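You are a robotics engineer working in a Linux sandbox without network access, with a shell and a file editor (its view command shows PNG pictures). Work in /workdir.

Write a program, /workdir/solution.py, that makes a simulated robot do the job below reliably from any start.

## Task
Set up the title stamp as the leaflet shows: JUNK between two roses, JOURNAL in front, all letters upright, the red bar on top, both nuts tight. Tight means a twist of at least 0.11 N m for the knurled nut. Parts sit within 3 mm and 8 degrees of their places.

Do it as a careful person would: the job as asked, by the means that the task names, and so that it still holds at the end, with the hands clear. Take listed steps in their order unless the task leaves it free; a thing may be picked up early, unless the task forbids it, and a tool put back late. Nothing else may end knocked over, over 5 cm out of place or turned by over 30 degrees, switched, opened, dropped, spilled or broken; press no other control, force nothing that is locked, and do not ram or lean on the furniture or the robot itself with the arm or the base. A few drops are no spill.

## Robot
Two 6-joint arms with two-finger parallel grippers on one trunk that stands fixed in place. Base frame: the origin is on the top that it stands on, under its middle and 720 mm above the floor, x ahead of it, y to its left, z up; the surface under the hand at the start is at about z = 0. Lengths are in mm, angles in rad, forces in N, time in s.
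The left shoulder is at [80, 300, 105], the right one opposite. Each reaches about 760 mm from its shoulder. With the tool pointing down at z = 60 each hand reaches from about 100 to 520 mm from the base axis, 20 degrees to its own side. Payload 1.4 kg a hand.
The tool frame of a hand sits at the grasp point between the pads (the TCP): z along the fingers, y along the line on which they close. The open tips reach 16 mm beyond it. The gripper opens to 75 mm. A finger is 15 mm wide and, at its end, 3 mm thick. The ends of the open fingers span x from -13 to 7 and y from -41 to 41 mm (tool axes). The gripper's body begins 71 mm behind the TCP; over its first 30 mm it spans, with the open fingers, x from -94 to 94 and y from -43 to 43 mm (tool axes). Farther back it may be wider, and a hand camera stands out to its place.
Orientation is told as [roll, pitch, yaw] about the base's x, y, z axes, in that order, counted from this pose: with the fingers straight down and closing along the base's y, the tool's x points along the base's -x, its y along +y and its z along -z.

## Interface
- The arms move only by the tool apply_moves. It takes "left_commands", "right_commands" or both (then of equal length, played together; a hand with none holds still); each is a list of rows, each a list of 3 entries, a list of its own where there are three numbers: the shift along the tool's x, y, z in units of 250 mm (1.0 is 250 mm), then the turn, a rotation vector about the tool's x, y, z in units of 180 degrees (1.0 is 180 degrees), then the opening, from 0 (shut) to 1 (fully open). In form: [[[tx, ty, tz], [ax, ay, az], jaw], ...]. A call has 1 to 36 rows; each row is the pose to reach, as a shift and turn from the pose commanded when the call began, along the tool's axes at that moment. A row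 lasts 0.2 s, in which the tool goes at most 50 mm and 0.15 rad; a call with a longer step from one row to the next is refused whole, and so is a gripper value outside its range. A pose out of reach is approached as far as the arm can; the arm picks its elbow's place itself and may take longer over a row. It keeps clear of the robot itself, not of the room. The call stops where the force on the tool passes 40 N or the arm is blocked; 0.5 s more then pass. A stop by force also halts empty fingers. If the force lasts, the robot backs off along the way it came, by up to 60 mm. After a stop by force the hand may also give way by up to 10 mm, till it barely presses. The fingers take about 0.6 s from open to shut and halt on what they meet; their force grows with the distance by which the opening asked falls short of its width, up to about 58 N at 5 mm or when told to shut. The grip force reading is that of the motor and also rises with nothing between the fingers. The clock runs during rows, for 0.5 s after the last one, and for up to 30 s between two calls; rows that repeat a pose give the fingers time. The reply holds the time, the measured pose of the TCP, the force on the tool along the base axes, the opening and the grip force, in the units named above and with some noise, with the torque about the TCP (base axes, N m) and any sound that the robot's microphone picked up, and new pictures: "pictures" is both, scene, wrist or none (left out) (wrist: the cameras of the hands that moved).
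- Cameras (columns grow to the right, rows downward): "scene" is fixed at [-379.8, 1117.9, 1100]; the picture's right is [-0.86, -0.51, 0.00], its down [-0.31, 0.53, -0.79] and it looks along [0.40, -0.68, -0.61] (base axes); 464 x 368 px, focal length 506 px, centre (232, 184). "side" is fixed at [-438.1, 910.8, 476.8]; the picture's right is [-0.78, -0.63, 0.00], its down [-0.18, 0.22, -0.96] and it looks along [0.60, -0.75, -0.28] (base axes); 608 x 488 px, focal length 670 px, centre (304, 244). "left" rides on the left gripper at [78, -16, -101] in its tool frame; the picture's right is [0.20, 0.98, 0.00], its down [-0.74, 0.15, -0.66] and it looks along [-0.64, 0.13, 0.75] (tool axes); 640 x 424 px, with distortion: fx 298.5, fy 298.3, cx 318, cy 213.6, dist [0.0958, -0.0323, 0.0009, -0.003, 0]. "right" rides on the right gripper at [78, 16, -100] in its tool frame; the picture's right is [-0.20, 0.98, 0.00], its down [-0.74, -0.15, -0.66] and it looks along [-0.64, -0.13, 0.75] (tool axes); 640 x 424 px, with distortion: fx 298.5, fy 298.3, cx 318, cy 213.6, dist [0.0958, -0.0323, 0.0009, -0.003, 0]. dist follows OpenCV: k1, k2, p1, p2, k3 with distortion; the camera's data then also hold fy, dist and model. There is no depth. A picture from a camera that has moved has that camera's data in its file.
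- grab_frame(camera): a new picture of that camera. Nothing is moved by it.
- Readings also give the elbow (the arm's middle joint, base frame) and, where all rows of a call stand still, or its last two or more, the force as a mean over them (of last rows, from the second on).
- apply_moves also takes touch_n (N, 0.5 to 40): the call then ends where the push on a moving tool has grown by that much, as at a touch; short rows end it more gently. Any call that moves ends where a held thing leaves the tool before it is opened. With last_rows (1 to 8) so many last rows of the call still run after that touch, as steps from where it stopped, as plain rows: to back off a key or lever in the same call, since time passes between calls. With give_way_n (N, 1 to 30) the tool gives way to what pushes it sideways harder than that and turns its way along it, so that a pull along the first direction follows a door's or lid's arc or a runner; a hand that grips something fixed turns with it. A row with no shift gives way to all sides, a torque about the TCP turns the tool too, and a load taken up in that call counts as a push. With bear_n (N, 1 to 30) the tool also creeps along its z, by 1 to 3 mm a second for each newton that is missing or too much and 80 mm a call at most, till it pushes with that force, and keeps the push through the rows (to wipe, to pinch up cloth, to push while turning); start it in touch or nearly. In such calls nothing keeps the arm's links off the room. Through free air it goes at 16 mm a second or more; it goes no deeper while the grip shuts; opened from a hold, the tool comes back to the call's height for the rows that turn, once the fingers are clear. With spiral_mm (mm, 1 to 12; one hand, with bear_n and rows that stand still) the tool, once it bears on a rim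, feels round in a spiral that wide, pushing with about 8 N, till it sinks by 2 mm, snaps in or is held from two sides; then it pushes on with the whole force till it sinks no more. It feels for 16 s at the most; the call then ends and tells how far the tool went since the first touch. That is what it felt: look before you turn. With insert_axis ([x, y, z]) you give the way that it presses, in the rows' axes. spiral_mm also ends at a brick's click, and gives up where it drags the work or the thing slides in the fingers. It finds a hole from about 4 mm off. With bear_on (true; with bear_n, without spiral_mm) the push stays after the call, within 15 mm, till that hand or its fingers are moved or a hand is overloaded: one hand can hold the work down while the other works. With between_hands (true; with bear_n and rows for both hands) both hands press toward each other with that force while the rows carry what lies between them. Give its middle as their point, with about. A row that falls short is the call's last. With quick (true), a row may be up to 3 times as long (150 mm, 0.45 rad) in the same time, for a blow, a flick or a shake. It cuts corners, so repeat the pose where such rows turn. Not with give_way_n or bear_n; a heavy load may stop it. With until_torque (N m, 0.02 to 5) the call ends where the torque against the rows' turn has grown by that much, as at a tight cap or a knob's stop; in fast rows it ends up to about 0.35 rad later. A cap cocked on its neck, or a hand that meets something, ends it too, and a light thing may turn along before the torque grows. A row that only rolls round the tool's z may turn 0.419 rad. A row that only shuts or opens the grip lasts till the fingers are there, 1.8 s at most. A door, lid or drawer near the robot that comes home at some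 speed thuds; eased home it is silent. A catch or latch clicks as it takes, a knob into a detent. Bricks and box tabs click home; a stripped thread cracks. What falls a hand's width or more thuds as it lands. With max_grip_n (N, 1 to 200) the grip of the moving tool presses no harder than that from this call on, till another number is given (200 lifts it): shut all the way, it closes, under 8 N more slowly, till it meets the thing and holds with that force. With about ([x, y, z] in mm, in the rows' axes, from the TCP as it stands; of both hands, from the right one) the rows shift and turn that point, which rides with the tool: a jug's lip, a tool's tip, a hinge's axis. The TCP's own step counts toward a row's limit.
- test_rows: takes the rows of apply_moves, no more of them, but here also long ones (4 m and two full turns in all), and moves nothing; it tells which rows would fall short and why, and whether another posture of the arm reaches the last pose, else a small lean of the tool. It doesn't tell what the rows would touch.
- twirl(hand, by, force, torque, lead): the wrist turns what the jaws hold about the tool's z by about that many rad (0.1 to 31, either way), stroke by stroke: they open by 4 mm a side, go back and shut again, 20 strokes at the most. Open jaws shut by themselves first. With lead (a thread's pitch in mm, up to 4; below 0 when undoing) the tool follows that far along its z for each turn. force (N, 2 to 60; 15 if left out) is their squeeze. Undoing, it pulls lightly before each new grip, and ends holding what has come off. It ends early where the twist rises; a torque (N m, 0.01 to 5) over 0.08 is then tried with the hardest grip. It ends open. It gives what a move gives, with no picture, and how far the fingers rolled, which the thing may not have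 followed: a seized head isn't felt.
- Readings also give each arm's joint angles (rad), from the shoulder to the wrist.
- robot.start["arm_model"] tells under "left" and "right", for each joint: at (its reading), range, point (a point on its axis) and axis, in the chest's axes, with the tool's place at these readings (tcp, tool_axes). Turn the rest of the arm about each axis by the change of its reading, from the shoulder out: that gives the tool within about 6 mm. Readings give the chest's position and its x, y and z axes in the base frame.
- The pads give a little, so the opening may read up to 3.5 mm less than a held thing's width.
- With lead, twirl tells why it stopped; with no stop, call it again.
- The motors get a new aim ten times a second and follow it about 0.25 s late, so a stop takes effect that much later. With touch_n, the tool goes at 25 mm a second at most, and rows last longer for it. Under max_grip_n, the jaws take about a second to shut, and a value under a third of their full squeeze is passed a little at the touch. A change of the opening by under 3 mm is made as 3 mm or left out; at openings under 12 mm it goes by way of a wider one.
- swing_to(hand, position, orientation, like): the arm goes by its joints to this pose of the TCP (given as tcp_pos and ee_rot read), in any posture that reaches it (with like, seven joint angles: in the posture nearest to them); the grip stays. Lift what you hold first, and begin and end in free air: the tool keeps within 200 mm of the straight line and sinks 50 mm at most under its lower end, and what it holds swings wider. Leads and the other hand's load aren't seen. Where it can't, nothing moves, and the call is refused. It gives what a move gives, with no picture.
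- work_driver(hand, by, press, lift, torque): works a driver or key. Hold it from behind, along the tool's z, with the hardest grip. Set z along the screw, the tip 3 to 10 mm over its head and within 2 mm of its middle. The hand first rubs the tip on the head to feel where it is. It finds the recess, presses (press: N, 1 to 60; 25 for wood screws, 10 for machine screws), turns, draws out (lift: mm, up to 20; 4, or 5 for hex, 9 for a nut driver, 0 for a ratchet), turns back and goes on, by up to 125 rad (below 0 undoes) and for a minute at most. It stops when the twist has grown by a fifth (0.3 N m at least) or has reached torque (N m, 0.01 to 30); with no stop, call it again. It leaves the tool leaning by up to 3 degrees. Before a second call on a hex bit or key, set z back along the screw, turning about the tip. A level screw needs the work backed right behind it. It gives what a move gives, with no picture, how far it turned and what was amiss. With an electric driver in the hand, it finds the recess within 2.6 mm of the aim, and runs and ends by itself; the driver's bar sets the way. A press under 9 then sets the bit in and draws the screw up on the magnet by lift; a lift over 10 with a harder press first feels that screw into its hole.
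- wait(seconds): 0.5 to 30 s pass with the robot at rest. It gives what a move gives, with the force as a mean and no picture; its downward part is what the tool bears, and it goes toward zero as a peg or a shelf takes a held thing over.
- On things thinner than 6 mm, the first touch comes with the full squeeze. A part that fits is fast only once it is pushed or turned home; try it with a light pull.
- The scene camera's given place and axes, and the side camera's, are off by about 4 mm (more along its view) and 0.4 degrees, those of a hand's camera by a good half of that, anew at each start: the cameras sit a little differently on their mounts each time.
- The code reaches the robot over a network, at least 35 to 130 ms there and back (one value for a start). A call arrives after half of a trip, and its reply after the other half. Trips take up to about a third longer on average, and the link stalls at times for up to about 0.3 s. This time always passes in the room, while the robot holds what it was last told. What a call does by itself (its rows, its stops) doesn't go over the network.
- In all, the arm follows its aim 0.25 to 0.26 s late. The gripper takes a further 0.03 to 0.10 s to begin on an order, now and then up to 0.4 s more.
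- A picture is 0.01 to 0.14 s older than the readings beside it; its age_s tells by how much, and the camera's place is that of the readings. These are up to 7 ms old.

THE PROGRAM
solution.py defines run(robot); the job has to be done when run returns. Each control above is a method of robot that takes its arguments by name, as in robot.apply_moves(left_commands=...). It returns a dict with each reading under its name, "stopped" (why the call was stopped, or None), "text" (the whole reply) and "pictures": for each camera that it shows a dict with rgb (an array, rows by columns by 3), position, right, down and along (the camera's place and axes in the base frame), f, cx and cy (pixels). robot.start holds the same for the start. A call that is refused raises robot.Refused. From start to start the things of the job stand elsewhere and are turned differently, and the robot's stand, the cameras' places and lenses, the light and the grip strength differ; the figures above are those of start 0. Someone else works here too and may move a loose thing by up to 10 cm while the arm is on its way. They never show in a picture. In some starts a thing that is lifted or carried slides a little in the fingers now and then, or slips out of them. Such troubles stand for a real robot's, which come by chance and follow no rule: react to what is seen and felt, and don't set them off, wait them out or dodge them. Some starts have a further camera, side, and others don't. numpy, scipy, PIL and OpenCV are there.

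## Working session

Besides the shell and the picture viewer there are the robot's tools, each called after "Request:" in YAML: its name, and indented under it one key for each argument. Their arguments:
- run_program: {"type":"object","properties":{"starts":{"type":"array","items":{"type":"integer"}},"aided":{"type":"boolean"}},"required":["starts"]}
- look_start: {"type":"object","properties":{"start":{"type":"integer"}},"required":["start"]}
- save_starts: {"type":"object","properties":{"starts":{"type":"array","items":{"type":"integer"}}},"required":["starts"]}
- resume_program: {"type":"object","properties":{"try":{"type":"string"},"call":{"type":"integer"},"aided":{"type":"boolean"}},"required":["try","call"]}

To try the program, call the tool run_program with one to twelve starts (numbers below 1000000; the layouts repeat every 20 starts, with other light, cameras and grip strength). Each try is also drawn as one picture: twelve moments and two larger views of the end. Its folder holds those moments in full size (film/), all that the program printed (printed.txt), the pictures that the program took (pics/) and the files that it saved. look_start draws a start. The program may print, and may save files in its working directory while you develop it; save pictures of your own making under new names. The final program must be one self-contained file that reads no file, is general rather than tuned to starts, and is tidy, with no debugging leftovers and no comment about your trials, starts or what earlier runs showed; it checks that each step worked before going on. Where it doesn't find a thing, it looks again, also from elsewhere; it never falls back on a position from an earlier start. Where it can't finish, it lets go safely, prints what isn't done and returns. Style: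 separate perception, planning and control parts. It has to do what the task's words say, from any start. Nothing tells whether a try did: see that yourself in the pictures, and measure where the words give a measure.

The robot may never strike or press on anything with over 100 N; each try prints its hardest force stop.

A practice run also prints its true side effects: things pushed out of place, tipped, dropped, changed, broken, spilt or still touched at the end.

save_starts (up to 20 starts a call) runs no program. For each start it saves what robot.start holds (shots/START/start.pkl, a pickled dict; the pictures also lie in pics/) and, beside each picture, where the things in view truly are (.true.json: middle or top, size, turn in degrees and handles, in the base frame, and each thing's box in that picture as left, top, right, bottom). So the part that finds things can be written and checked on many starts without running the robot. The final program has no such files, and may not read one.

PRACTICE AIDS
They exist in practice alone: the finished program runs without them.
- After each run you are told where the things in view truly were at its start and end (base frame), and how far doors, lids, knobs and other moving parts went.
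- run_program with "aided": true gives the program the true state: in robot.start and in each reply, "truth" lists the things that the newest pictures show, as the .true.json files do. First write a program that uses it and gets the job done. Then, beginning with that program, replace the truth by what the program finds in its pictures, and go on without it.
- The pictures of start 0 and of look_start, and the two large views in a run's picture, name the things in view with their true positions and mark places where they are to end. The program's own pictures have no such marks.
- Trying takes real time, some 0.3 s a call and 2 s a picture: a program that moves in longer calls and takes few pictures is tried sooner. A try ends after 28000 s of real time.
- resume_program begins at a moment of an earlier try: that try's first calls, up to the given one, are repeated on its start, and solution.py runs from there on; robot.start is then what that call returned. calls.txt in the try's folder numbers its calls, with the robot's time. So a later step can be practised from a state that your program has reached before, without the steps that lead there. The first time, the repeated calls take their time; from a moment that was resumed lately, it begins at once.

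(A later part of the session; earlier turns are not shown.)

```bash
cd /workdir; cat src/d_kit.py src/e_hand.py src/f_labels.py
```

```text
# ======================================================================================
# Perception: where the camera is
# ======================================================================================

def fixed_boxes():
    boxes = [Box.standing(0, 0, HOLDER_HALF, HOLDER_Z)]
    boxes += [Box.standing(x, y, RACK_HALF, RACK_Z) for x, y in RACKS]
    for y in (STUD_Y, -STUD_Y):
        boxes += [Box.standing(0, y, (SHOULDER_R,) * 2, SHOULDER_Z), Box.standing(0, y, (THREAD_R,) * 2, STUD_Z)]
    return boxes


def grid_edges():
    rows = []
    for x, y in itertools.product(GRID_X, GRID_Y):
        if x + 20 < MAT_X[1]:
            rows += edge_line((x, y, MAT_Z), (x + 20, y, MAT_Z), (0, 1, 0), LINE, 20)
        if y + 20 < MAT_Y[1]:
            rows += edge_line((x, y, MAT_Z), (x, y + 20, MAT_Z), (1, 0, 0), LINE, 20)
    return np.array(rows)


FIXED_BOXES, GRID_EDGES = fixed_boxes(), grid_edges()


class Holder:
    """It has a little play between its cleats."""

    def __init__(self):
        self.pose = np.eye(4)

    @staticmethod
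    def edges(eye):
        outline = np.array(edge_rectangle(0, 0, HOLDER_Z, HOLDER_HALF, GREEN, 6))
        outline[facing(outline, eye), 9] = CREASE
        pockets = [edge_rectangle(x, y, HOLDER_Z, (POCKET_HALF,) * 2, DARK, 6, 2) for _, x, y in POCKETS]
        return np.concatenate([outline] + pockets)


def kit_edges(view, holder, obstacles, with_grid=True):
    """The edges of the mat, the holder and the racks that the view should show."""
    eye = view.camera[:3, 3]
    parts = [edge_rectangle(np.mean(MAT_X), 0, MAT_Z, (np.ptp(MAT_X) / 2, MAT_Y[1]), BLUE, 14)]
    parts.append(moved_edges(holder.edges(eye), holder.pose))
    parts += [slab_edges(edge_rectangle(x, y, RACK_Z, RACK_HALF, WOOD), RACK_Z - MAT_Z, eye) for x, y in RACKS]
    edges = np.concatenate(parts + [GRID_EDGES] * with_grid)
    edges = edges[np.linalg.norm(edges[:, :3] - eye, axis=1) < 2.0 * eye[2]]
    edges = edges[view.sees(edges[:, :3])]
    seen = np.ones(len(edges), bool)
    for end in (1, -1):
        seen &= view.sees(edges[:, :3] + end * edges[:, 3:6], FIXED_BOXES + list(obstacles))
    return edges[seen]


def fit_camera(view, prior, holder, obstacles, with_grid=True):
    """Moves view.camera, known to within the covariance `prior`, to where the picture was taken."""
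    start = view.camera
    sight = view, kit_edges(view, holder, obstacles, with_grid), np.eye(4)
    fit = EdgeFit([sight], lambda x: inverse(nudged(start, x)), prior)
    view.camera = nudged(start, fit.values)
    return fit


def colour_tints(image):
    """How blue and how green each pixel is, whatever its brightness."""
    red, green, blue = np.moveaxis(image + 0.03, -1, 0)
    return np.stack([(blue - red) / (blue + red), 2 * (2 * green - red - blue) / (red + green + blue)], -1)


def find_kit(view):
    """Rough poses of the kit in the frame of the readings, by its colours; the best comes first."""
    cell, half = 2.5, 120
    centre = view.read[:2, 3] + 140 * view.read[:2, 2] / np.linalg.norm(view.read[:2, 2])
    steps = np.arange(-half, half + 1) * cell
    ground = np.stack(np.broadcast_arrays(centre[0] + steps[:, None], centre[1] + steps, 14.0), -1)
    pixels = view.pixels(carry(inverse(view.read), ground))
    valid = view.shows(pixels) & (np.linalg.norm(ground - view.read[:3, 3], axis=-1) < 1.8 * view.read[2, 3])
    tints = colour_tints(sample(cv2.GaussianBlur(view.image, (0, 0), 1.2), pixels))
    tints = np.clip(tints - np.median(tints[valid], 0), -0.5, 0.5)
    tints = ((tints - tints[valid].mean(0)) * valid[..., None]).astype(np.float32)
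    found = []
    across = np.arange(-half - 100, half + 101) * cell, np.arange(-half - 200, half + 201) * cell
    for yaw in np.radians(np.arange(-24, 25, 3)):
        x = np.abs(np.cos(yaw) * across[0][:, None] + np.sin(yaw) * across[1] - np.mean(MAT_X))
        y = np.abs(np.cos(yaw) * across[1] - np.sin(yaw) * across[0][:, None])
        along = np.cos(yaw) * across[0][:, None] + np.sin(yaw) * across[1]
        drawing = np.zeros(x.shape + (2,), np.float32) + np.float32((-0.3, 0))
        drawing[(x < np.ptp(MAT_X) / 2) & (y < MAT_Y[1])] = (0.3, 0)
        drawing[(np.abs(along) < HOLDER_HALF[0]) & (y < HOLDER_HALF[1])] = (0.05, 0.6)
        for rack_x, rack_y in RACKS:
            drawing[(np.abs(along - rack_x) < RACK_HALF[0]) & (np.abs(y - abs(rack_y)) < RACK_HALF[1])] = (-0.3, 0)
        _, score, _, (column, row) = cv2.minMaxLoc(cv2.matchTemplate(drawing, tints, cv2.TM_CCORR))
        place = centre - cell * np.array([row - 100, column - 200])
        found.append((score, level_pose(*place, 0, yaw)))
    return [kit for _, kit in sorted(found, key=lambda entry: -entry[0])]


class Tracker:
    """Kalman filter for how one arm's readings differ from the truth.

    Its state: the kit's pose, each joint's offset and how that changes with the joint's angle,
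    the camera's offset on its mount, and each joint's play, which is forgotten as the joint moves.
    """
    KIT, OFFSET, SLOPE, MOUNT, PLAY = (slice(6 * i, 6 * i + 6) for i in range(5))
    PLAY_SPREAD = np.radians([0.2, 0.15, 0.15, 0.2, 0.2, 0.3])

    def __init__(self, kinematics, kit):
        self.kinematics, self.kit = kinematics, kit
        self.angles = self.middle = kinematics.rest
        self.state = np.zeros(30)
        self.covariance = np.diag(np.r_[np.diag(spread((25, 25, 3), (0.3, 0.3, 4))), np.radians([1.5] * 6) ** 2,
                                        [0.008 ** 2] * 6, np.diag(spread(2.5, 0.3)), self.PLAY_SPREAD ** 2])

    def correct(self, read, angles, state=None):
        """The true pose, in the kit frame, of something on the hand with this pose by the readings."""
        state = self.state if state is None else state
        error = state[self.OFFSET] + state[self.SLOPE] * (angles - self.middle) + state[self.PLAY]
        bend = self.kinematics.forward(angles + error) @ inverse(self.kinematics.forward(angles))
        return inverse(nudged(self.kit, state[self.KIT])) @ bend @ read

    def camera(self, read, angles, state=None):
        state = self.state if state is None else state
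        return self.correct(read, angles, state) @ nudged(np.eye(4), state[self.MOUNT])

    def readings_for(self, camera, nominal):
        """The joint readings at which the camera has this pose, and their margin to the limits."""
        state = self.state
        tool = nudged(self.kit, state[self.KIT]) @ camera @ inverse(nominal @ nudged(np.eye(4), state[self.MOUNT]))
        angles = self.kinematics.solve(tool)
        if angles is None:
            return None, -1.0
        angles = angles - state[self.OFFSET] - state[self.SLOPE] * (angles - self.middle) - state[self.PLAY]
        return angles, self.kinematics.margin(angles)

    def _linearised(self, read, angles):
        guess = self.camera(read, angles)
        columns = [twist_to(guess, self.camera(read, angles, self.state + d)) for d in 1e-4 * np.eye(30)]
        return guess, np.transpose(columns) / 1e-4

    def predict(self, read, angles):
        """The camera's likely pose at these readings, and its covariance."""
        keep = np.ones(30)
        keep[self.PLAY] = 0.8 * np.exp(-np.abs(angles - self.angles) / 0.03)
        self.state, self.angles = self.state * keep, angles
        self.covariance = self.covariance * np.outer(keep, keep)
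        self.covariance[self.PLAY, self.PLAY] += np.diag((1 - keep[self.PLAY] ** 2) * self.PLAY_SPREAD ** 2)
        guess, jacobian = self._linearised(read, angles)
        return guess, jacobian @ self.covariance @ jacobian.T

    def learn(self, read, angles, camera, noise):
        before = self.state
        for _ in range(2):
            guess, jacobian = self._linearised(read, angles)
            gain = self.covariance @ jacobian.T @ np.linalg.inv(jacobian @ self.covariance @ jacobian.T + noise)
            self.state = before + gain @ (twist_to(guess, camera) + jacobian @ (self.state - before))
        self.covariance = self.covariance - gain @ jacobian @ self.covariance
        self.covariance = (self.covariance + self.covariance.T) / 2


def lock_on(view, kinematics):
    """A tracker from a first view of the holder, or None if the kit isn't found in it."""
    best = None
    for kit in find_kit(view)[:3]:
        view.camera = inverse(kit) @ view.read
        lever = np.eye(6)
        lever[:3, 3:] = np.cross(np.eye(3), view.camera[:3, :3] @ (0, 0.3, -1) * view.camera[2, 3]).T
        fit = fit_camera(view, lever @ spread((4, 4, 7), (2.5, 2.5, 1.5)) @ lever.T, Holder(), [], with_grid=False)
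        if fit.count and (best is None or fit.score > best[0].score):
            best = fit, kit, view.camera
    if best is None:
        return None
    fit, kit, view.camera = best
    pockets = fit.met[fit.edges[:, 9] == DARK]
    if fit.support < 0.6 or pockets.sum() < 30 or pockets.mean() < 0.7:
        return None
    fit = fit_camera(view, spread(2, 0.6), Holder(), [])
    tracker = Tracker(kinematics, kit)
    angles = view.angles[kinematics.joints]
    tracker.predict(view.read, angles)
    tracker.learn(view.read, angles, view.camera, 4 * fit.covariance + spread(0.1, 0.03))
    view.fitted = True
    return tracker


def locate(view, tracker, holder, obstacles):
    """Sets view.camera from the readings and the picture; view.fitted tells if the picture helped."""
    angles = view.angles[tracker.kinematics.joints]
    guess, covariance = tracker.predict(view.read, angles)
    view.camera = guess
    fit = fit_camera(view, 2 * covariance + spread(0.5, 0.15), holder, obstacles)
    view.fitted = fit.count >= 30 and fit.support >= 0.35
    if view.fitted:
        tracker.learn(view.read, angles, view.camera, 4 * fit.covariance + spread(0.1, 0.03))
    else:
        view.camera = guess
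    return fit


def finger_edges(opening):
    """The outlines of the two open fingers in the tool frame."""
    rows = []
    for sign in (1, -1):
        def point(x, y, z):
            return x, sign * (opening / 2 + y), z
        rows += edge_line(point(6.3, 3.4, 13), point(6.3, 7.5, -10), (0, sign, 0), CREASE, 4, 0)
        rows += edge_line(point(6.5, 10.2, -18), point(6.5, 22.8, -48), (0, sign, 0), CREASE, 5, 0)
        rows += edge_line(point(-13.5, 0, 6), point(-57.3, 2.9, -42), (0, -sign, 0), CREASE, 6, 0)
        rows += edge_line(point(7.0, 0.7, 14.7), point(7.0, 1.9, 14.7), (0, 0, 1), CREASE, 0.4, 0)
    return np.array(rows)


def measure_mount(view, nominal):
    """How the camera is off its nominal place on the hand, from the open fingers; None if unclear."""
    view.free[:] = 1
    sight = view, finger_edges(view.opening), np.eye(4)
    fit = EdgeFit([sight], lambda x: inverse(nominal @ nudged(np.eye(4), x)), spread((2, 2, 3.5), 0.25))
    return fit.values if fit.support > 0.75 else None


# ======================================================================================
# Perception: the labels
# ======================================================================================

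def arc(x, y, width, height, start, end):
    angles = np.radians(np.linspace(start, end, 14))
    return list(zip(x + width * np.cos(angles), y + height * np.sin(angles)))


# The strokes of each letter on its label, to the right and upward from the middle.
STROKES = {
    "A": [[(-4.2, -5), (0, 6), (4.2, -5)], [(-2.3, -1.1), (2.3, -1.1)]],
    "E": [[(3.2, 4.6), (-2.8, 4.6), (-2.8, -3.4), (3.3, -3.4)], [(-2.8, 0.6), (2.8, 0.6)]],
    "J": [[(-0.4, 4.6), (2.1, 4.6)] + arc(-0.25, -1.3, 2.35, 2.2, 0, -160)],
    "K": [[(-3.1, 6), (-3.1, -5)], [(-2.5, -0.4), (3.7, 6)], [(-0.7, 1.1), (4.5, -5)]],
    "L": [[(-2.4, 6), (-2.4, -3.4), (3.1, -3.4)]],
    "M": [[(-3.9, -5), (-3.9, 5.3), (-3.2, 5.3), (0, -4.2), (3.2, 5.3), (3.9, 5.3), (3.9, -5)]],
    "N": [[(-3.2, -5), (-3.2, 5.3), (-2.7, 5.3), (2.7, -4.2), (3.2, -4.2), (3.2, 6)]],
    "O": [arc(0, 0.55, 3.7, 4.0, 0, 180) + arc(0, 0.55, 3.7, 4.0, 180, 360)],
    "R": [[(-3.2, -5), (-3.2, 4.6)] + arc(1.0, 2.4, 2.2, 2.2, 90, -90) + [(-3.2, 0.2)], [(0.7, 0.2), (4, -5)]],
    "S": [arc(0, 2.6, 2.8, 2.1, 20, 255) + arc(0, -1.5, 3.0, 2.1, 75, -165)],
    "U": [[(-3.15, 6)] + arc(0, -0.8, 3.15, 2.7, 180, 360) + [(3.15, 6)]],
}
LABEL_STEPS = np.linspace(6.25, -6.25, 26)
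LABEL_GRID = np.stack(np.broadcast_arrays(LABEL_STEPS[:, None], LABEL_STEPS, 0.0), -1).reshape(-1, 3)
SMOOTH = np.linalg.qr(np.float32([LABEL_GRID[:, 0] ** i * LABEL_GRID[:, 1] ** j
                                  for i in range(3) for j in range(3 - i)]).T)[0]


def draw_label(glyph):
    """A label as it reads upright, with a white margin of 4 mm, at two pixels to the mm."""
    scale, size = 16, 336
    canvas = np.full((size, size, 3), 255, np.uint8)

    def pixel(x, y):
        return round(size / 2 - 0.5 + scale * x), round(size / 2 - 0.5 - scale * y)

    if glyph == "*":
        pink, pale = (225, 130, 165), (240, 195, 215)
        discs = [(x, y, 2.8, pink) for x, y in ((2.9, 0), (-2.9, 0), (0, 2.9), (0, -2.9))]
        for x, y, radius, colour in discs + [(0, 0, 3.5, pale), (0, 0, 2.2, pink), (0, 0, 1.0, pale)]:
            cv2.circle(canvas, pixel(x, y), round(radius * scale), colour, -1)
    else:
        strokes = [np.array([pixel(*point) for point in stroke]) for stroke in STROKES[glyph]]
        cv2.polylines(canvas, strokes, False, (70, 66, 60), round(1.8 * scale))
        canvas[:pixel(0, 5.4)[1]] = canvas[pixel(0, -4.3)[1]:] = 255
        cv2.rectangle(canvas, pixel(-5, -5.3), pixel(5, -6.3), (190, 80, 75), -1)
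    blurred = cv2.GaussianBlur(np.float32(canvas / 255), (0, 0), 0.4 * scale)
    return cv2.resize(blurred, (size // 8,) * 2, interpolation=cv2.INTER_AREA)


def ink(colours, cell):
    """How much darker than the paper round it each pixel is, and how red, whatever the shading."""
    grey = colours @ np.float32((0.3, 0.5, 0.2)) + 0.01
    disc = cv2.getStructuringElement(cv2.MORPH_ELLIPSE, (int(3.5 / cell) | 1,) * 2)
    paper = cv2.morphologyEx(grey, cv2.MORPH_CLOSE, disc)
    return np.stack([paper - grey, 0.7 * (colours[..., 0] - 1.05 * colours[..., 1])], -1) / paper[..., None]


def label_features(patches):
    """Patches of ink on LABEL_GRID as unit vectors without their smooth part; faint ones come out shorter."""
    layers = np.swapaxes(patches, 1, 2).reshape(-1, len(SMOOTH))
    vectors = (layers - layers @ SMOOTH @ SMOOTH.T).reshape(len(patches), -1)
    return vectors / np.maximum(np.linalg.norm(vectors, axis=1, keepdims=True), 0.25)


def label_templates(glyph):
    """The label's features at each quarter turn that looks different."""
    upright = ink(draw_label(glyph), 0.5)[8:-8, 8:-8]
    return label_features(np.array([np.rot90(upright, quarter).reshape(-1, 2)
                                    for quarter in range(1 if glyph == "*" else 4)]))


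TEMPLATES = {glyph: label_templates(glyph) for glyph in [*STROKES, "*"]}


class Label:
    """A label as read in one picture. The x axis of its pose points to the letter's top."""

    def __init__(self, view, glyph, place, score):
        self.glyph, self.pose, self.score, self.margin = glyph, place, score, 0.0
        paper = np.percentile(sample(view.image, view.project(carry(place, LABEL_GRID))), 80, axis=0)
        strip = [[(x, y, 0) for y in np.linspace(-4, 4, 9)] for x in (-5.4, -5.8, -6.2)]
        red, green, blue = (sample(view.image, view.project(carry(place, strip))).mean(1) / (paper + 1e-3)).T
        self.underline = (red - green - 1.5 * np.abs(green - blue)).max()

    def merit(self):
        """The match, with a bonus for a red line under a letter that reads the same upside down."""
        return self.score + (self.glyph in "NOS") * np.clip(2 * self.underline, -0.05, 0.05)

    def is_clear(self):
        return self.score > (0.7 if self.glyph == "*" else 0.8) and self.margin > 0.06


class LabelReader:
    """Reads a label that lies in the plane of the pose `guess`, within `span` of its origin."""
    CELL = 0.25

    def __init__(self, view, guess, span):
        self.view, self.guess, self.shifts = view, guess, np.arange(-span, span + 0.1)
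        self.half = int((span + 12) / self.CELL)
        steps = np.arange(-self.half, self.half + 1) * self.CELL
        plane = carry(guess, np.stack(np.broadcast_arrays(steps, steps[:, None], 0.0), -1))
        self.ink = ink(cv2.GaussianBlur(sample(view.image, view.project(plane)), (0, 0), 0.8), self.CELL)

    def _search(self, middle, shifts, turns, templates):
        """For each template, the best of these places round the middle, and its score."""
        trials = middle + np.array(list(itertools.product(shifts, shifts, turns)))
        cos, sin = np.cos(trials[:, 2:]), np.sin(trials[:, 2:])
        x, y = LABEL_GRID[:, 0], LABEL_GRID[:, 1]
        pixels = np.stack([trials[:, :1] + cos * x - sin * y, trials[:, 1:2] + sin * x + cos * y], -1)
        scores = label_features(sample(self.ink, pixels / self.CELL + self.half)) @ templates.T
        return trials[scores.argmax(0)], scores.max(0)

    def _refine(self, glyph, quarter, place):
        for shift, turn in ((0.6, 0.12), (0.3, 0.06), (0.15, 0.03), (0.07, 0.015)):
            (place,), (score,) = self._search(place, (-shift, 0, shift), (-turn, 0, turn), TEMPLATES[glyph][[quarter]])
        return Label(self.view, glyph, self.guess @ level_pose(*place[:2], 0, place[2] + quarter * np.pi / 2), score)

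    def is_washed_out(self):
        """Whether glare has turned the place plain white."""
        colours = sample(self.view.image, self.view.project(carry(self.guess, LABEL_GRID)))
        return np.percentile(colours.mean(1), 25) > 0.8

    def follow(self, glyph):
        """The best match of a label that is known to stand about upright."""
        (place,), _ = self._search(0, self.shifts, np.radians([-12, 0, 12]), TEMPLATES[glyph][:1])
        return self._refine(glyph, 0, place)

    def read(self):
        """The best reading among all glyphs and turns."""
        names = [(glyph, quarter) for glyph, turns in TEMPLATES.items() for quarter in range(len(turns))]
        places, scores = self._search(0, self.shifts, np.radians(np.arange(-30, 46, 15)),
                                      np.concatenate(list(TEMPLATES.values())))
        entries = np.argsort(-scores)[:3 if scores.max() > 0.55 else 1]
        best, *others = sorted((self._refine(*names[i], places[i]) for i in entries), key=lambda label: -label.merit())
        rivals = [other for other in others if other.glyph != best.glyph or other.pose[:3, 0] @ best.pose[:3, 0] < 0.7]
        if rivals:
            best.margin = best.merit() - rivals[0].merit()
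        return best


def plan_view(view, z, reach, cell=1.0):
    """The picture laid onto a level plane of the kit frame: its points, colours and which are seen."""
    eye = view.camera[:3, 3]
    xs = np.arange(max(eye[0] - reach, MAT_X[0] - 90), min(eye[0] + reach, MAT_X[1] + 10), cell)
    ys = np.arange(eye[1] - reach, eye[1] + reach, cell)
    points = np.stack(np.broadcast_arrays(xs[:, None], ys, float(z)), -1)
    pixels = view.project(points)
    seen = view.shows(pixels) & (np.linalg.norm(points[..., :2] - eye[:2], axis=-1) < reach)
    return points, sample(view.image, pixels), seen


def find_labels(view, z=LABEL_Z):
    """All labels that a picture shows clearly on stamps that stand with their tops at this height."""
    points, colours, seen = plan_view(view, z, 1.3 * (view.camera[2, 3] - z))
    whole = cv2.erode(seen.astype(np.uint8), np.ones((13, 13)), borderValue=0) > 0
    pale = colours.min(2)
    paper = cv2.morphologyEx(pale, cv2.MORPH_CLOSE, np.ones((5, 5)))
    likeness = cv2.blur(paper - pale, (11, 11)) * cv2.blur(paper, (13, 13)) ** 2 * whole
    likeness = cv2.GaussianBlur(likeness, (0, 0), 1.0)
    peaks = np.argwhere((likeness == cv2.dilate(likeness, np.ones((13, 13)))) & whole)
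    labels = []
    for row, column in sorted(peaks.tolist(), key=lambda peak: -likeness[tuple(peak)])[:18]:
        label = LabelReader(view, pose(points[row, column]), 4).read()
        if label.is_clear() and view.sees(carry(label.pose, LABEL_GRID[::5])).mean() > 0.95:
            labels.append(label)
    return labels
```

```bash
cd /workdir; cat src/g_things.py src/m_scene.py src/n_plan.py
```

```text
# ======================================================================================
# Perception: the loose things
# ======================================================================================

def cylinder_sides(radius, bottom, top, eye, kind):
    """The two outlines of an upright cylinder round the origin, as seen from the eye."""
    bearing, opening = np.arctan2(eye[1], eye[0]), np.arccos(min(1.0, radius / np.hypot(*eye[:2])))
    rows = []
    for angle in (bearing + opening, bearing - opening):
        x, y = radius * np.cos(angle), radius * np.sin(angle)
        rows += edge_line((x, y, bottom), (x, y, top), (x / radius, y / radius, 0), kind, 3, 0.5)
    return np.array(rows)


class Stamp:
    """Its frame is centred on the label, with z out of it and x to the letter's top."""
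    WIDTH = 2 * STAMP_HALF

    def __init__(self, glyph, place):
        self.glyph, self.pose = glyph, place

    def __str__(self):
        return "rose stamp" if self.glyph == "*" else f"stamp {self.glyph}"

    def boxes(self):
        return [Box(self.pose @ pose((0, 0, -STAMP_LENGTH / 2)), (STAMP_HALF, STAMP_HALF, STAMP_LENGTH / 2))]

    @staticmethod
    def edges(eye):
        """The edges that show from a point of its own frame."""
        half, rows = np.array([STAMP_HALF, STAMP_HALF, STAMP_LENGTH / 2]), []
        middle, axes = np.array([0, 0, -STAMP_LENGTH / 2]), np.eye(3)
        for (i, j), signs in itertools.product(((0, 1), (0, 2), (1, 2)), itertools.product((1, -1), repeat=2)):
            normals = axes[[i, j]] * np.array(signs)[:, None]
            centre, along = middle + normals.sum(0) * half, axes[3 - i - j] * half
            shown = normals @ (eye - centre) > 0
            if shown.any():
                kind = CREASE if shown.all() or normals[1, 2] > 0 else WOOD
                rows += edge_line(centre - along, centre + along, normals.sum(0), kind, 2.0 if j == 2 else 4.0)
        return np.array(rows)

    def locate(self, view, obstacles):
        """Corrects the pose from a picture; False if the stamp isn't about where it was."""
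        reader = LabelReader(view, self.pose, 5)
        label = reader.follow(self.glyph)
        if label.score > max(0.55, reader.read().score - 0.1):
            self.pose = label.pose
            return True
        if not reader.is_washed_out():
            return False
        fit = fit_lying(view, self, spread((1, 1, 0.01), (0.01, 0.01, 1)), obstacles)
        if fit.count < 25 or fit.support < 0.6:
            return False
        self.pose = fit.pose
        return True


class Bar:
    """Its frame is centred on the top face, with y along it."""
    WIDTH = 2 * KNOB_R

    def __init__(self, place):
        self.pose = place

    def __str__(self):
        return "pressure bar"

    def boxes(self):
        return [Box(self.pose @ pose((0, 0, -BAR_THICK / 2)), (*BAR_HALF, BAR_THICK / 2)),
                Box(self.pose @ pose((0, 0, KNOB_Z[1] / 2)), (KNOB_R, KNOB_R, KNOB_Z[1] / 2))]

    @staticmethod
    def edges(eye):
        plate = slab_edges(edge_rectangle(0, 0, 0, BAR_HALF, RED, 7), BAR_THICK, eye)
        holes = [row for y in (STUD_Y, -STUD_Y) for row in edge_circle(0, y, 0, BAR_HOLE_R, CREASE, 10)]
        neck = np.array(edge_circle(0, 0, 0, NECK_R, CREASE))
        flat = np.concatenate([plate, holes, neck[facing(neck, eye)]])
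        knob = Box.standing(0, 0, (KNOB_R, KNOB_R), KNOB_Z[1], KNOB_Z[0])
        top = np.array(edge_circle(0, 0, KNOB_Z[1] - 0.7, KNOB_R - 0.7, CREASE, 28))
        foot = np.array(edge_circle(0, 0, KNOB_Z[0] + 0.7, KNOB_R - 0.7, CREASE, 20))
        sides = cylinder_sides(KNOB_R, KNOB_Z[0] + 2, KNOB_Z[1] - 2, eye, CREASE)
        return np.concatenate([flat[~knob.hides(eye, flat[:, :3])], top[~facing(top, eye)],
                               foot[facing(foot, eye)], sides])

    def locate(self, view, obstacles):
        fit = fit_lying(view, self, spread(2.5, (1.5, 4, 1.2)), obstacles)
        if fit.count < 45 or fit.support < 0.6:
            return False
        self.pose = fit.pose
        return True


class Nut:
    """Its frame is centred on the top face."""
    WIDTH = 2 * NUT_R

    def __init__(self, place):
        self.pose = place

    def __str__(self):
        return "knurled nut"

    def boxes(self):
        turns = (self.pose @ level_pose(0, 0, -NUT_HEIGHT / 2, yaw) for yaw in np.arange(4) * np.pi / 4)
        return [Box(middle, (0.95 * NUT_R, 0.4 * NUT_R, NUT_HEIGHT / 2)) for middle in turns]

    @staticmethod
    def edges(eye):
        outline, chamfer = (np.array(edge_circle(0, 0, 0, NUT_R - inset, CREASE, 32)) for inset in (0.3, 0.7))
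        return np.concatenate([outline[~facing(outline, eye)], chamfer[facing(chamfer, eye)],
                               edge_circle(0, 0, 0, NUT_HOLE_R, DARK, 14)])

    def locate(self, view, obstacles):
        fit = fit_lying(view, self, spread((2, 2, 0.01), 0.01), obstacles)
        if fit.count < 18 or fit.support < 0.6:
            return False
        self.pose = fit.pose
        return True


def fit_thing(view, thing, pivot, prior, visible):
    """Fits a thing's pose to the picture, moving it about the pose `pivot` and along its axes.

    `visible` tells which points of the kit frame can be seen. The fit's `pose` is the result.
    """
    edges = thing.edges(carry(inverse(thing.pose), view.camera[:3, 3]))
    edges = edges[visible(carry(thing.pose, edges[:, :3]))]
    before, after = inverse(view.camera) @ pivot, inverse(pivot) @ thing.pose
    fit = EdgeFit(view, edges, lambda x: before @ nudged(np.eye(4), x) @ after, prior)
    fit.pose = pivot @ nudged(np.eye(4), fit.values) @ after
    return fit


def inside_fingers(points, opening):
    """Which points of the tool frame lie in a finger."""
    heights, far, thick = np.transpose(FINGER[::-1])
    x, y, z = points[..., 0], np.abs(points[..., 1]) - opening / 2, points[..., 2]
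    return ((z < heights[-1]) & (x < FINGER_NEAR) & (x > np.interp(z, heights, far))
            & (y > 0) & (y < np.interp(z, heights, thick)))


def fit_held(view, tool, thing, prior, obstacles):
    """Fits the pose of the thing between the fingers; the prior is in the tool's axes."""
    def visible(points):
        eye, to_tool = view.camera[:3, 3], inverse(tool)
        rays = points[:, None] + np.linspace(0.005, 0.6, 60)[:, None] * (eye - points)[:, None]
        seen = ~inside_fingers(carry(to_tool, rays), thing.WIDTH - 0.5).any(1)
        for box in obstacles:
            seen &= ~Box(box.middle, box.half + 0.7).hides(eye, points)
        return seen

    unmasked = copy.copy(view)
    unmasked.free = np.ones_like(view.free)
    return fit_thing(unmasked, thing, tool @ pose((0, 0, 10)), prior, visible)


def fit_lying(view, thing, prior, obstacles):
    return fit_thing(view, thing, thing.pose, prior, lambda points: view.sees(points, obstacles))


def find_bar(view, obstacles):
    """The bar, if the picture shows enough of it."""
    cell = 2.0
    points, colours, seen = plan_view(view, BAR_RESTING_Z - 2, 1.3 * view.camera[2, 3], cell)
    red, green, blue = np.moveaxis(colours + 0.02, -1, 0)
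    is_red = (red > 1.2 * np.maximum(green, blue)) & (red - green > 2.5 * (green - blue)) & seen
    if is_red.sum() < 300:
        return None
    evidence = np.pad(np.float32(is_red - 0.5) * seen, 55).astype(np.float32)
    steps = np.arange(-55, 56) * cell
    guesses = []
    for yaw in np.radians(np.arange(-90, 90, 3)):
        across = np.abs(np.cos(yaw) * steps[:, None] + np.sin(yaw) * steps) - BAR_HALF[0]
        along = np.abs(np.cos(yaw) * steps - np.sin(yaw) * steps[:, None]) - BAR_HALF[1]
        outside = np.maximum(across, along)
        shape = np.float32(outside < 0) - np.float32((outside > 2) & (outside < 8))
        _, score, _, (column, row) = cv2.minMaxLoc(cv2.matchTemplate(evidence, shape, cv2.TM_CCORR))
        guesses.append((score, level_pose(*points[row, column], yaw)))
    bar = Bar(max(guesses, key=lambda guess: guess[0])[1])
    fits = [fit_lying(view, Bar(bar.pose @ turned((0, roll, 0))), spread((3, 4, 3), (2, 6, 1.5)), obstacles)
            for roll in np.radians((-22, -11, 0, 11, 22))]
    bar.pose = max(fits, key=lambda fit: fit.score).pose
    fit = fit_lying(view, bar, spread(1.5, (1, 3, 0.7)), obstacles)
    bar.pose = fit.pose
    ends = view.sees(carry(bar.pose, [(0, STUD_Y, 0), (0, -STUD_Y, 0)]))
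    return bar if fit.count >= 45 and fit.support > 0.6 and ends.any() else None


def find_nuts(view, obstacles, z=MAT_Z + NUT_HEIGHT):
    """The nuts that lie flat with their tops at about this height."""
    points, colours, seen = plan_view(view, z, 1.1 * (view.camera[2, 3] - z))
    radius = np.hypot(*np.mgrid[-15:16, -15:16])
    shape = np.float32((radius > NUT_HOLE_R) & (radius < NUT_R))
    brass = np.pad(colours @ np.float32((0.3, 1, -0.5)), 15, mode="edge")
    likeness = cv2.matchTemplate(brass, shape, cv2.TM_CCOEFF_NORMED) * cv2.erode(np.uint8(seen), np.ones((13, 13)))
    nuts = []
    for row, column in np.argwhere((likeness == cv2.dilate(likeness, np.ones((15, 15)))) & (likeness > 0.45)):
        nut = Nut(pose(points[row, column]))
        fit = fit_lying(view, nut, spread((1.5, 1.5, 0.01), 0.01), obstacles)
        if fit.count >= 28 and fit.support > 0.7 and fit.met[fit.edges[:, 9] == DARK].sum() >= 10:
            nuts.append(Nut(fit.pose))
    return nuts


def find_slip(view, tool, thing, obstacles):
    """The held thing's new pose if the picture shows that it has slid in the fingers, else None."""
    return None


def measure_nut(view, nut):
    """Corrects the height of a nut on its stud; False if it isn't seen there."""
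    fit = fit_lying(view, nut, spread((0.3, 0.3, 0.8), 0.1), [])
    if fit.count < 18:
        return False
    nut.pose[2, 3] = fit.pose[2, 3]
    return True


# ======================================================================================
# What is known of the loose things
# ======================================================================================

class Scene:
    """The loose things where they were last seen."""

    def __init__(self):
        self.holder, self.things = Holder(), []
        self.lost_at = np.zeros(2)      # where a thing was last missed

    def all_of(self, kind):
        return [thing for thing in self.things if isinstance(thing, kind)]

    def near(self, kind, point, radius):
        found = [t for t in self.all_of(kind) if np.linalg.norm(t.pose[:2, 3] - np.asarray(point)[:2]) < radius]
        return found[0] if found else None

    def boxes(self, but=None):
        return [box for thing in self.things if thing is not but for box in thing.boxes()]

    def obstacles(self, but=None):
        return FIXED_BOXES + self.boxes(but)

    def forget(self, thing):
        self.things.remove(thing)
        self.lost_at = thing.pose[:2, 3]

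    def note(self, thing):
        """Enters a thing that has just been seen, in place of what was thought to be there."""
        known = self.near(type(thing), thing.pose[:3, 3], np.inf if isinstance(thing, Bar) else 10)
        if known:
            known.__dict__.update(thing.__dict__)
        else:
            self.things.append(thing)

    def take_in(self, view):
        """Enters all that a picture shows."""
        if not view.fitted:
            return
        for label in find_labels(view):
            self.note(Stamp(label.glyph, label.pose))
        for nut in find_nuts(view, self.obstacles()):
            self.note(nut)
        bar = find_bar(view, FIXED_BOXES + [box for stamp in self.all_of(Stamp) for box in stamp.boxes()])
        if bar:
            self.note(bar)

    def locate(self, thing, view):
        return thing.locate(view, self.obstacles(but=thing))

    def locate_holder(self, view):
        fit = fit_lying(view, self.holder, spread((0.4, 0.4, 0.001), (0.001, 0.001, 0.2)), self.obstacles())
        if fit.count >= 25 and fit.support > 0.5:
            self.holder.pose = fit.pose


# ======================================================================================
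# Planning: grasps, routes and places to look from
# ======================================================================================

CARRY_Z = LABEL_Z + 8.0         # nothing of the hand or its load travels lower than this
GROUND = [Box.standing(np.mean(MAT_X), 0, (np.ptp(MAT_X) / 2, MAT_Y[1]), MAT_Z, -50),
          Box.standing(0, 0, (900, 900), 0, -50)] + [Box.standing(*block) for block in BLOCKS]


class Handling:
    """How one kind of thing is taken and set down.

    grasps: the tool's poses in the thing's frame, each with a cost.
    grip: the squeeze. room, slack: how much wider than the thing the hand opens to take it, to let it go.
    lift: how far it is raised straight up. marks: the points of it that have to meet their places.
    """

    def __init__(self, grasps, grip, room, slack, lift, marks):
        self.grasps, self.grip, self.room, self.slack, self.lift = grasps, grip, room, slack, lift
        self.marks = np.array(marks, float)


def grasps_at(point, pads, yaws, leans, yaw_cost=lambda yaw: 0.0):
    """Grasps that bring one of some points of the pads to a point of the thing."""
    return [(tool_pose(*point, yaw, np.radians(lean)) @ pose(-np.array(pad)), abs(lean) / 6 + yaw_cost(yaw))
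            for pad, yaw, lean in itertools.product(pads, np.arange(yaws) * 2 * np.pi / yaws, leans)]


HANDLING = {
    Stamp: Handling(grasps_at((0, 0, -5), [(-2, 0, 11), (-3.5, 0, 11), (-5, 0, 11)], 4, (0, 8, 16)),
                    grip=30, room=16, slack=6, lift=50, marks=[(0, 0, -STAMP_LENGTH)]),
    Bar: Handling(grasps_at((0, 0, np.mean(KNOB_Z)), [(-2, 0, 7)], 8, (0, 10, 20, -10, -20),
                            yaw_cost=lambda yaw: 8 * abs(np.sin(yaw))),
                  grip=40, room=16, slack=12, lift=25, marks=[(0, y, -BAR_THICK) for y in (STUD_Y, -STUD_Y)]),
    Nut: Handling(grasps_at((0, 0, -KNURL_HEIGHT / 2), [(0, 0, 12)], 12, (0, 10)),
                  grip=30, room=14, slack=10, lift=25, marks=[(0, 0, -NUT_HEIGHT)]),
}


class Seat:
    """A place for a thing: its poses there (all equally good), given in the frame of `on` or of the kit.

    depth: how far the thing goes in below the rim. play: how far off it may be at the rim.
    """

    def __init__(self, place, turns=1, depth=0.0, play=2.0, on=None):
        self.places = [place @ level_pose(0, 0, 0, i * 2 * np.pi / turns) for i in range(turns)]
        self.depth, self.play, self.on = depth, play, on

    def goal(self, index=0):
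        return self.places[index] if self.on is None else self.on.pose @ self.places[index]

    def height(self):
        """From how high above its place the thing comes straight down."""
        return self.depth + 10.0


class Pocket(Seat):
    def __init__(self, glyph, x, y, holder):
        super().__init__(pose((x, y, LABEL_Z)), 4 if glyph == "*" else 1, HOLDER_Z - MAT_Z, 0.65, holder)
        self.glyph = glyph

    def height(self):
        return CARRY_Z - MAT_Z


@functools.lru_cache
def hand_points(opening):
    """Points on the fingers and on the underside of the gripper's body, in the tool frame."""
    heights, far, thick = np.transpose(FINGER[::-1])
    fingers = [(x, sign * (opening / 2 + y), z) for z in np.arange(16, -63, -3.0) for sign in (1, -1)
               for x in np.linspace(np.interp(z, heights, far), FINGER_NEAR, 6)
               for y in (0, np.interp(z, heights, thick))]
    body = itertools.product(np.linspace(-94, 94, 25), np.linspace(-43, 43, 12), [-71])
    camera = itertools.product(np.linspace(55, 105, 6), np.linspace(-45, 45, 10), [-85, -105])
    return np.array(fingers + list(body) + list(camera))


def clearance(points, obstacles, enough=8.0):
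    """The least distance between the points and the obstacles, or `enough` if it is more."""
    points = points[points[:, 2] < max(box.top for box in obstacles) + enough]
    if not len(points):
        return enough
    low, high = points.min(0) - enough, points.max(0) + enough
    near = [box for box in obstacles if (box.high > low).all() and (box.low < high).all()]
    return min([enough] + [box.distance(points).min() for box in near])


def stance_cost(arm, tool, opening, obstacles):
    """How awkward it is for the hand to stand there; infinite where it would touch something."""
    roll = abs(arm.roll_of(tool))
    room = clearance(carry(tool, hand_points(opening)), obstacles, 4.0) if roll < 2.05 else 0.0
    if room < 0.5:
        return np.inf
    return 0.5 * (4 - room) ** 2 + (roll / 1.5) ** 4 + (np.linalg.norm(tool[:2, 3] - arm.base()[:2]) / 380) ** 4


class Transfer:
    """One way for one arm to take a thing to a seat."""

    def __init__(self, cost, arm, thing, grasp, seat, index):
        self.cost, self.arm, self.thing, self.grasp, self.seat, self.index = cost, arm, thing, grasp, seat, index

    def is_in_reach(self):
        pick, put = self.thing.pose @ self.grasp, self.seat.goal(self.index) @ self.grasp
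        return all(self.arm.reaches(tool) for tool in
                   (raised(put, self.seat.height()), raised(pick, HANDLING[type(self.thing)].lift), put, pick))


def plan_transfer(arms, thing, seat, obstacles):
    """The best way to take the thing to the seat without setting it down in between, or None."""
    handling, options = HANDLING[type(thing)], []
    for arm, (grasp, cost) in itertools.product(arms, handling.grasps):
        cost += stance_cost(arm, thing.pose @ grasp, thing.WIDTH + handling.room, obstacles)
        for index in range(len(seat.places) if cost < np.inf else 0):
            tool = seat.goal(index) @ grasp
            at_seat = max(stance_cost(arm, tool, thing.WIDTH + extra, obstacles) for extra in (0, handling.slack))
            options.append(Transfer(cost + at_seat, arm, thing, grasp, seat, index))
    options = sorted((option for option in options if option.cost < np.inf), key=lambda option: option.cost)
    return next((option for option in options if option.is_in_reach()), None)


def free_places(thing, obstacles, cost):
    """Lists of poses in which the thing can stand on the mat, spot by spot in the order of their cost."""
    points = np.concatenate([box.points() for box in at_origin(thing).boxes()])
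    others = [box for box in obstacles if box.top > MAT_Z]
    for spot in sorted(map(np.array, itertools.product((-70.0, 75.0), np.arange(-240.0, 241, 30))), key=cost):
        places = [level_pose(*spot, MAT_Z - points[:, 2].min(), quarter * np.pi / 2) for quarter in range(4)]
        yield [place for place in places if clearance(carry(place, points), others, 15) >= 15]


def plan_relay(arms, thing, seat, obstacles):
    """A way to set the thing down on the mat so that it can then be taken to the seat, or None."""
    def cost(spot):
        way = np.linalg.norm(thing.pose[:2, 3] - spot) + np.linalg.norm(seat.goal()[:2, 3] - spot)
        return way + 3 * max(np.linalg.norm(arm.base()[:2] - spot) for arm in arms)

    moved = copy.copy(thing)
    for places in itertools.islice(filter(None, free_places(thing, obstacles, cost)), 8):
        options = []
        for moved.pose in places:
            first = plan_transfer(arms, thing, Seat(moved.pose), obstacles)
            second = first and plan_transfer(arms, moved, seat, obstacles)
            if second:
                first.cost += second.cost + 4
                options.append(first)
        if options:
            return min(options, key=lambda option: option.cost)
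    return None


def plan_set_down(arm, obstacles):
    """A free place nearby for what the hand holds, or None."""
    for places in free_places(arm.load, obstacles, lambda spot: np.linalg.norm(spot - arm.tool[:2, 3])):
        for place in places:
            tool = place @ inverse(arm.grip)
            if stance_cost(arm, tool, arm.load.WIDTH + 12, obstacles) < 6 and arm.reaches(raised(tool, 10)):
                return Seat(place)
    return None


def plan_next(arms, scene, things, seats):
    """The next move toward filling the first seat, from things that would all do for all the seats."""
    def best(thing, seat):
        obstacles = GROUND + scene.obstacles(but=thing)
        return plan_transfer(arms, thing, seat, obstacles) or plan_relay(arms, thing, seat, obstacles)

    plans = [[best(thing, seat) for thing in things] for seat in seats[:len(things)]]
    choices = [[row[i] for row, i in zip(plans, order)]
               for order in itertools.permutations(range(len(things)), len(plans))]
    choices = [choice for choice in choices if choice and choice[0]]
    return min(choices, key=lambda choice: sum(plan.cost if plan else 99 for plan in choice), default=[None])[0]


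def at_origin(thing):
    twin = copy.copy(thing)
    twin.pose = np.eye(4)
    return twin


def eased(arm, tool):
    """The pose, with the hand leant away from its arm as far as it takes to reach it."""
    bearing = arm.bearing(tool[:3, 3])
    for lean in np.arange(0, 0.6, 0.05):
        leant = nudged(tool, np.r_[0, 0, 0, lean * np.sin(bearing), -lean * np.cos(bearing), 0])
        if arm.reaches(leant):
            return leant
    return tool


def plan_route(arm, goal, obstacles):
    """Waypoints that lead up, across and down to the goal, clear of everything."""
    points = hand_points(round(max(arm.opening, arm.width())))
    if arm.load:
        points = np.concatenate([points] + [carry(arm.grip, box.points()) for box in at_origin(arm.load).boxes()])
    for floor in np.arange(CARRY_Z, CARRY_Z + 70, 6):
        ends = [eased(arm, raised(tool, max(0, floor - carry(tool, points)[:, 2].min()))) for tool in (arm.tool, goal)]
        if all(clearance(carry(tool, points), obstacles) > 6 for tool in [ends[0]] + arm.between(*ends, 8)):
            break
    way = [end for end, near in zip(ends, (arm.tool, goal)) if np.linalg.norm(twist_to(end, near)[:3]) > 2]
    return way + [goal]


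def plan_look(arms, point, height=130.0, turn=0.0):
    """The arm and the pose from which to look at a point; `turn` gives another side to see it from."""
    arm = min(arms, key=lambda arm: np.linalg.norm(arm.base()[:2] - point[:2]))
    yaw = np.clip(0, arm.bearing(point) - 1.0, arm.bearing(point) + 1.0) + turn
    return arm, eased(arm, tool_pose(point[0] + 10 * np.cos(yaw), point[1] + 10 * np.sin(yaw), height, yaw))
```

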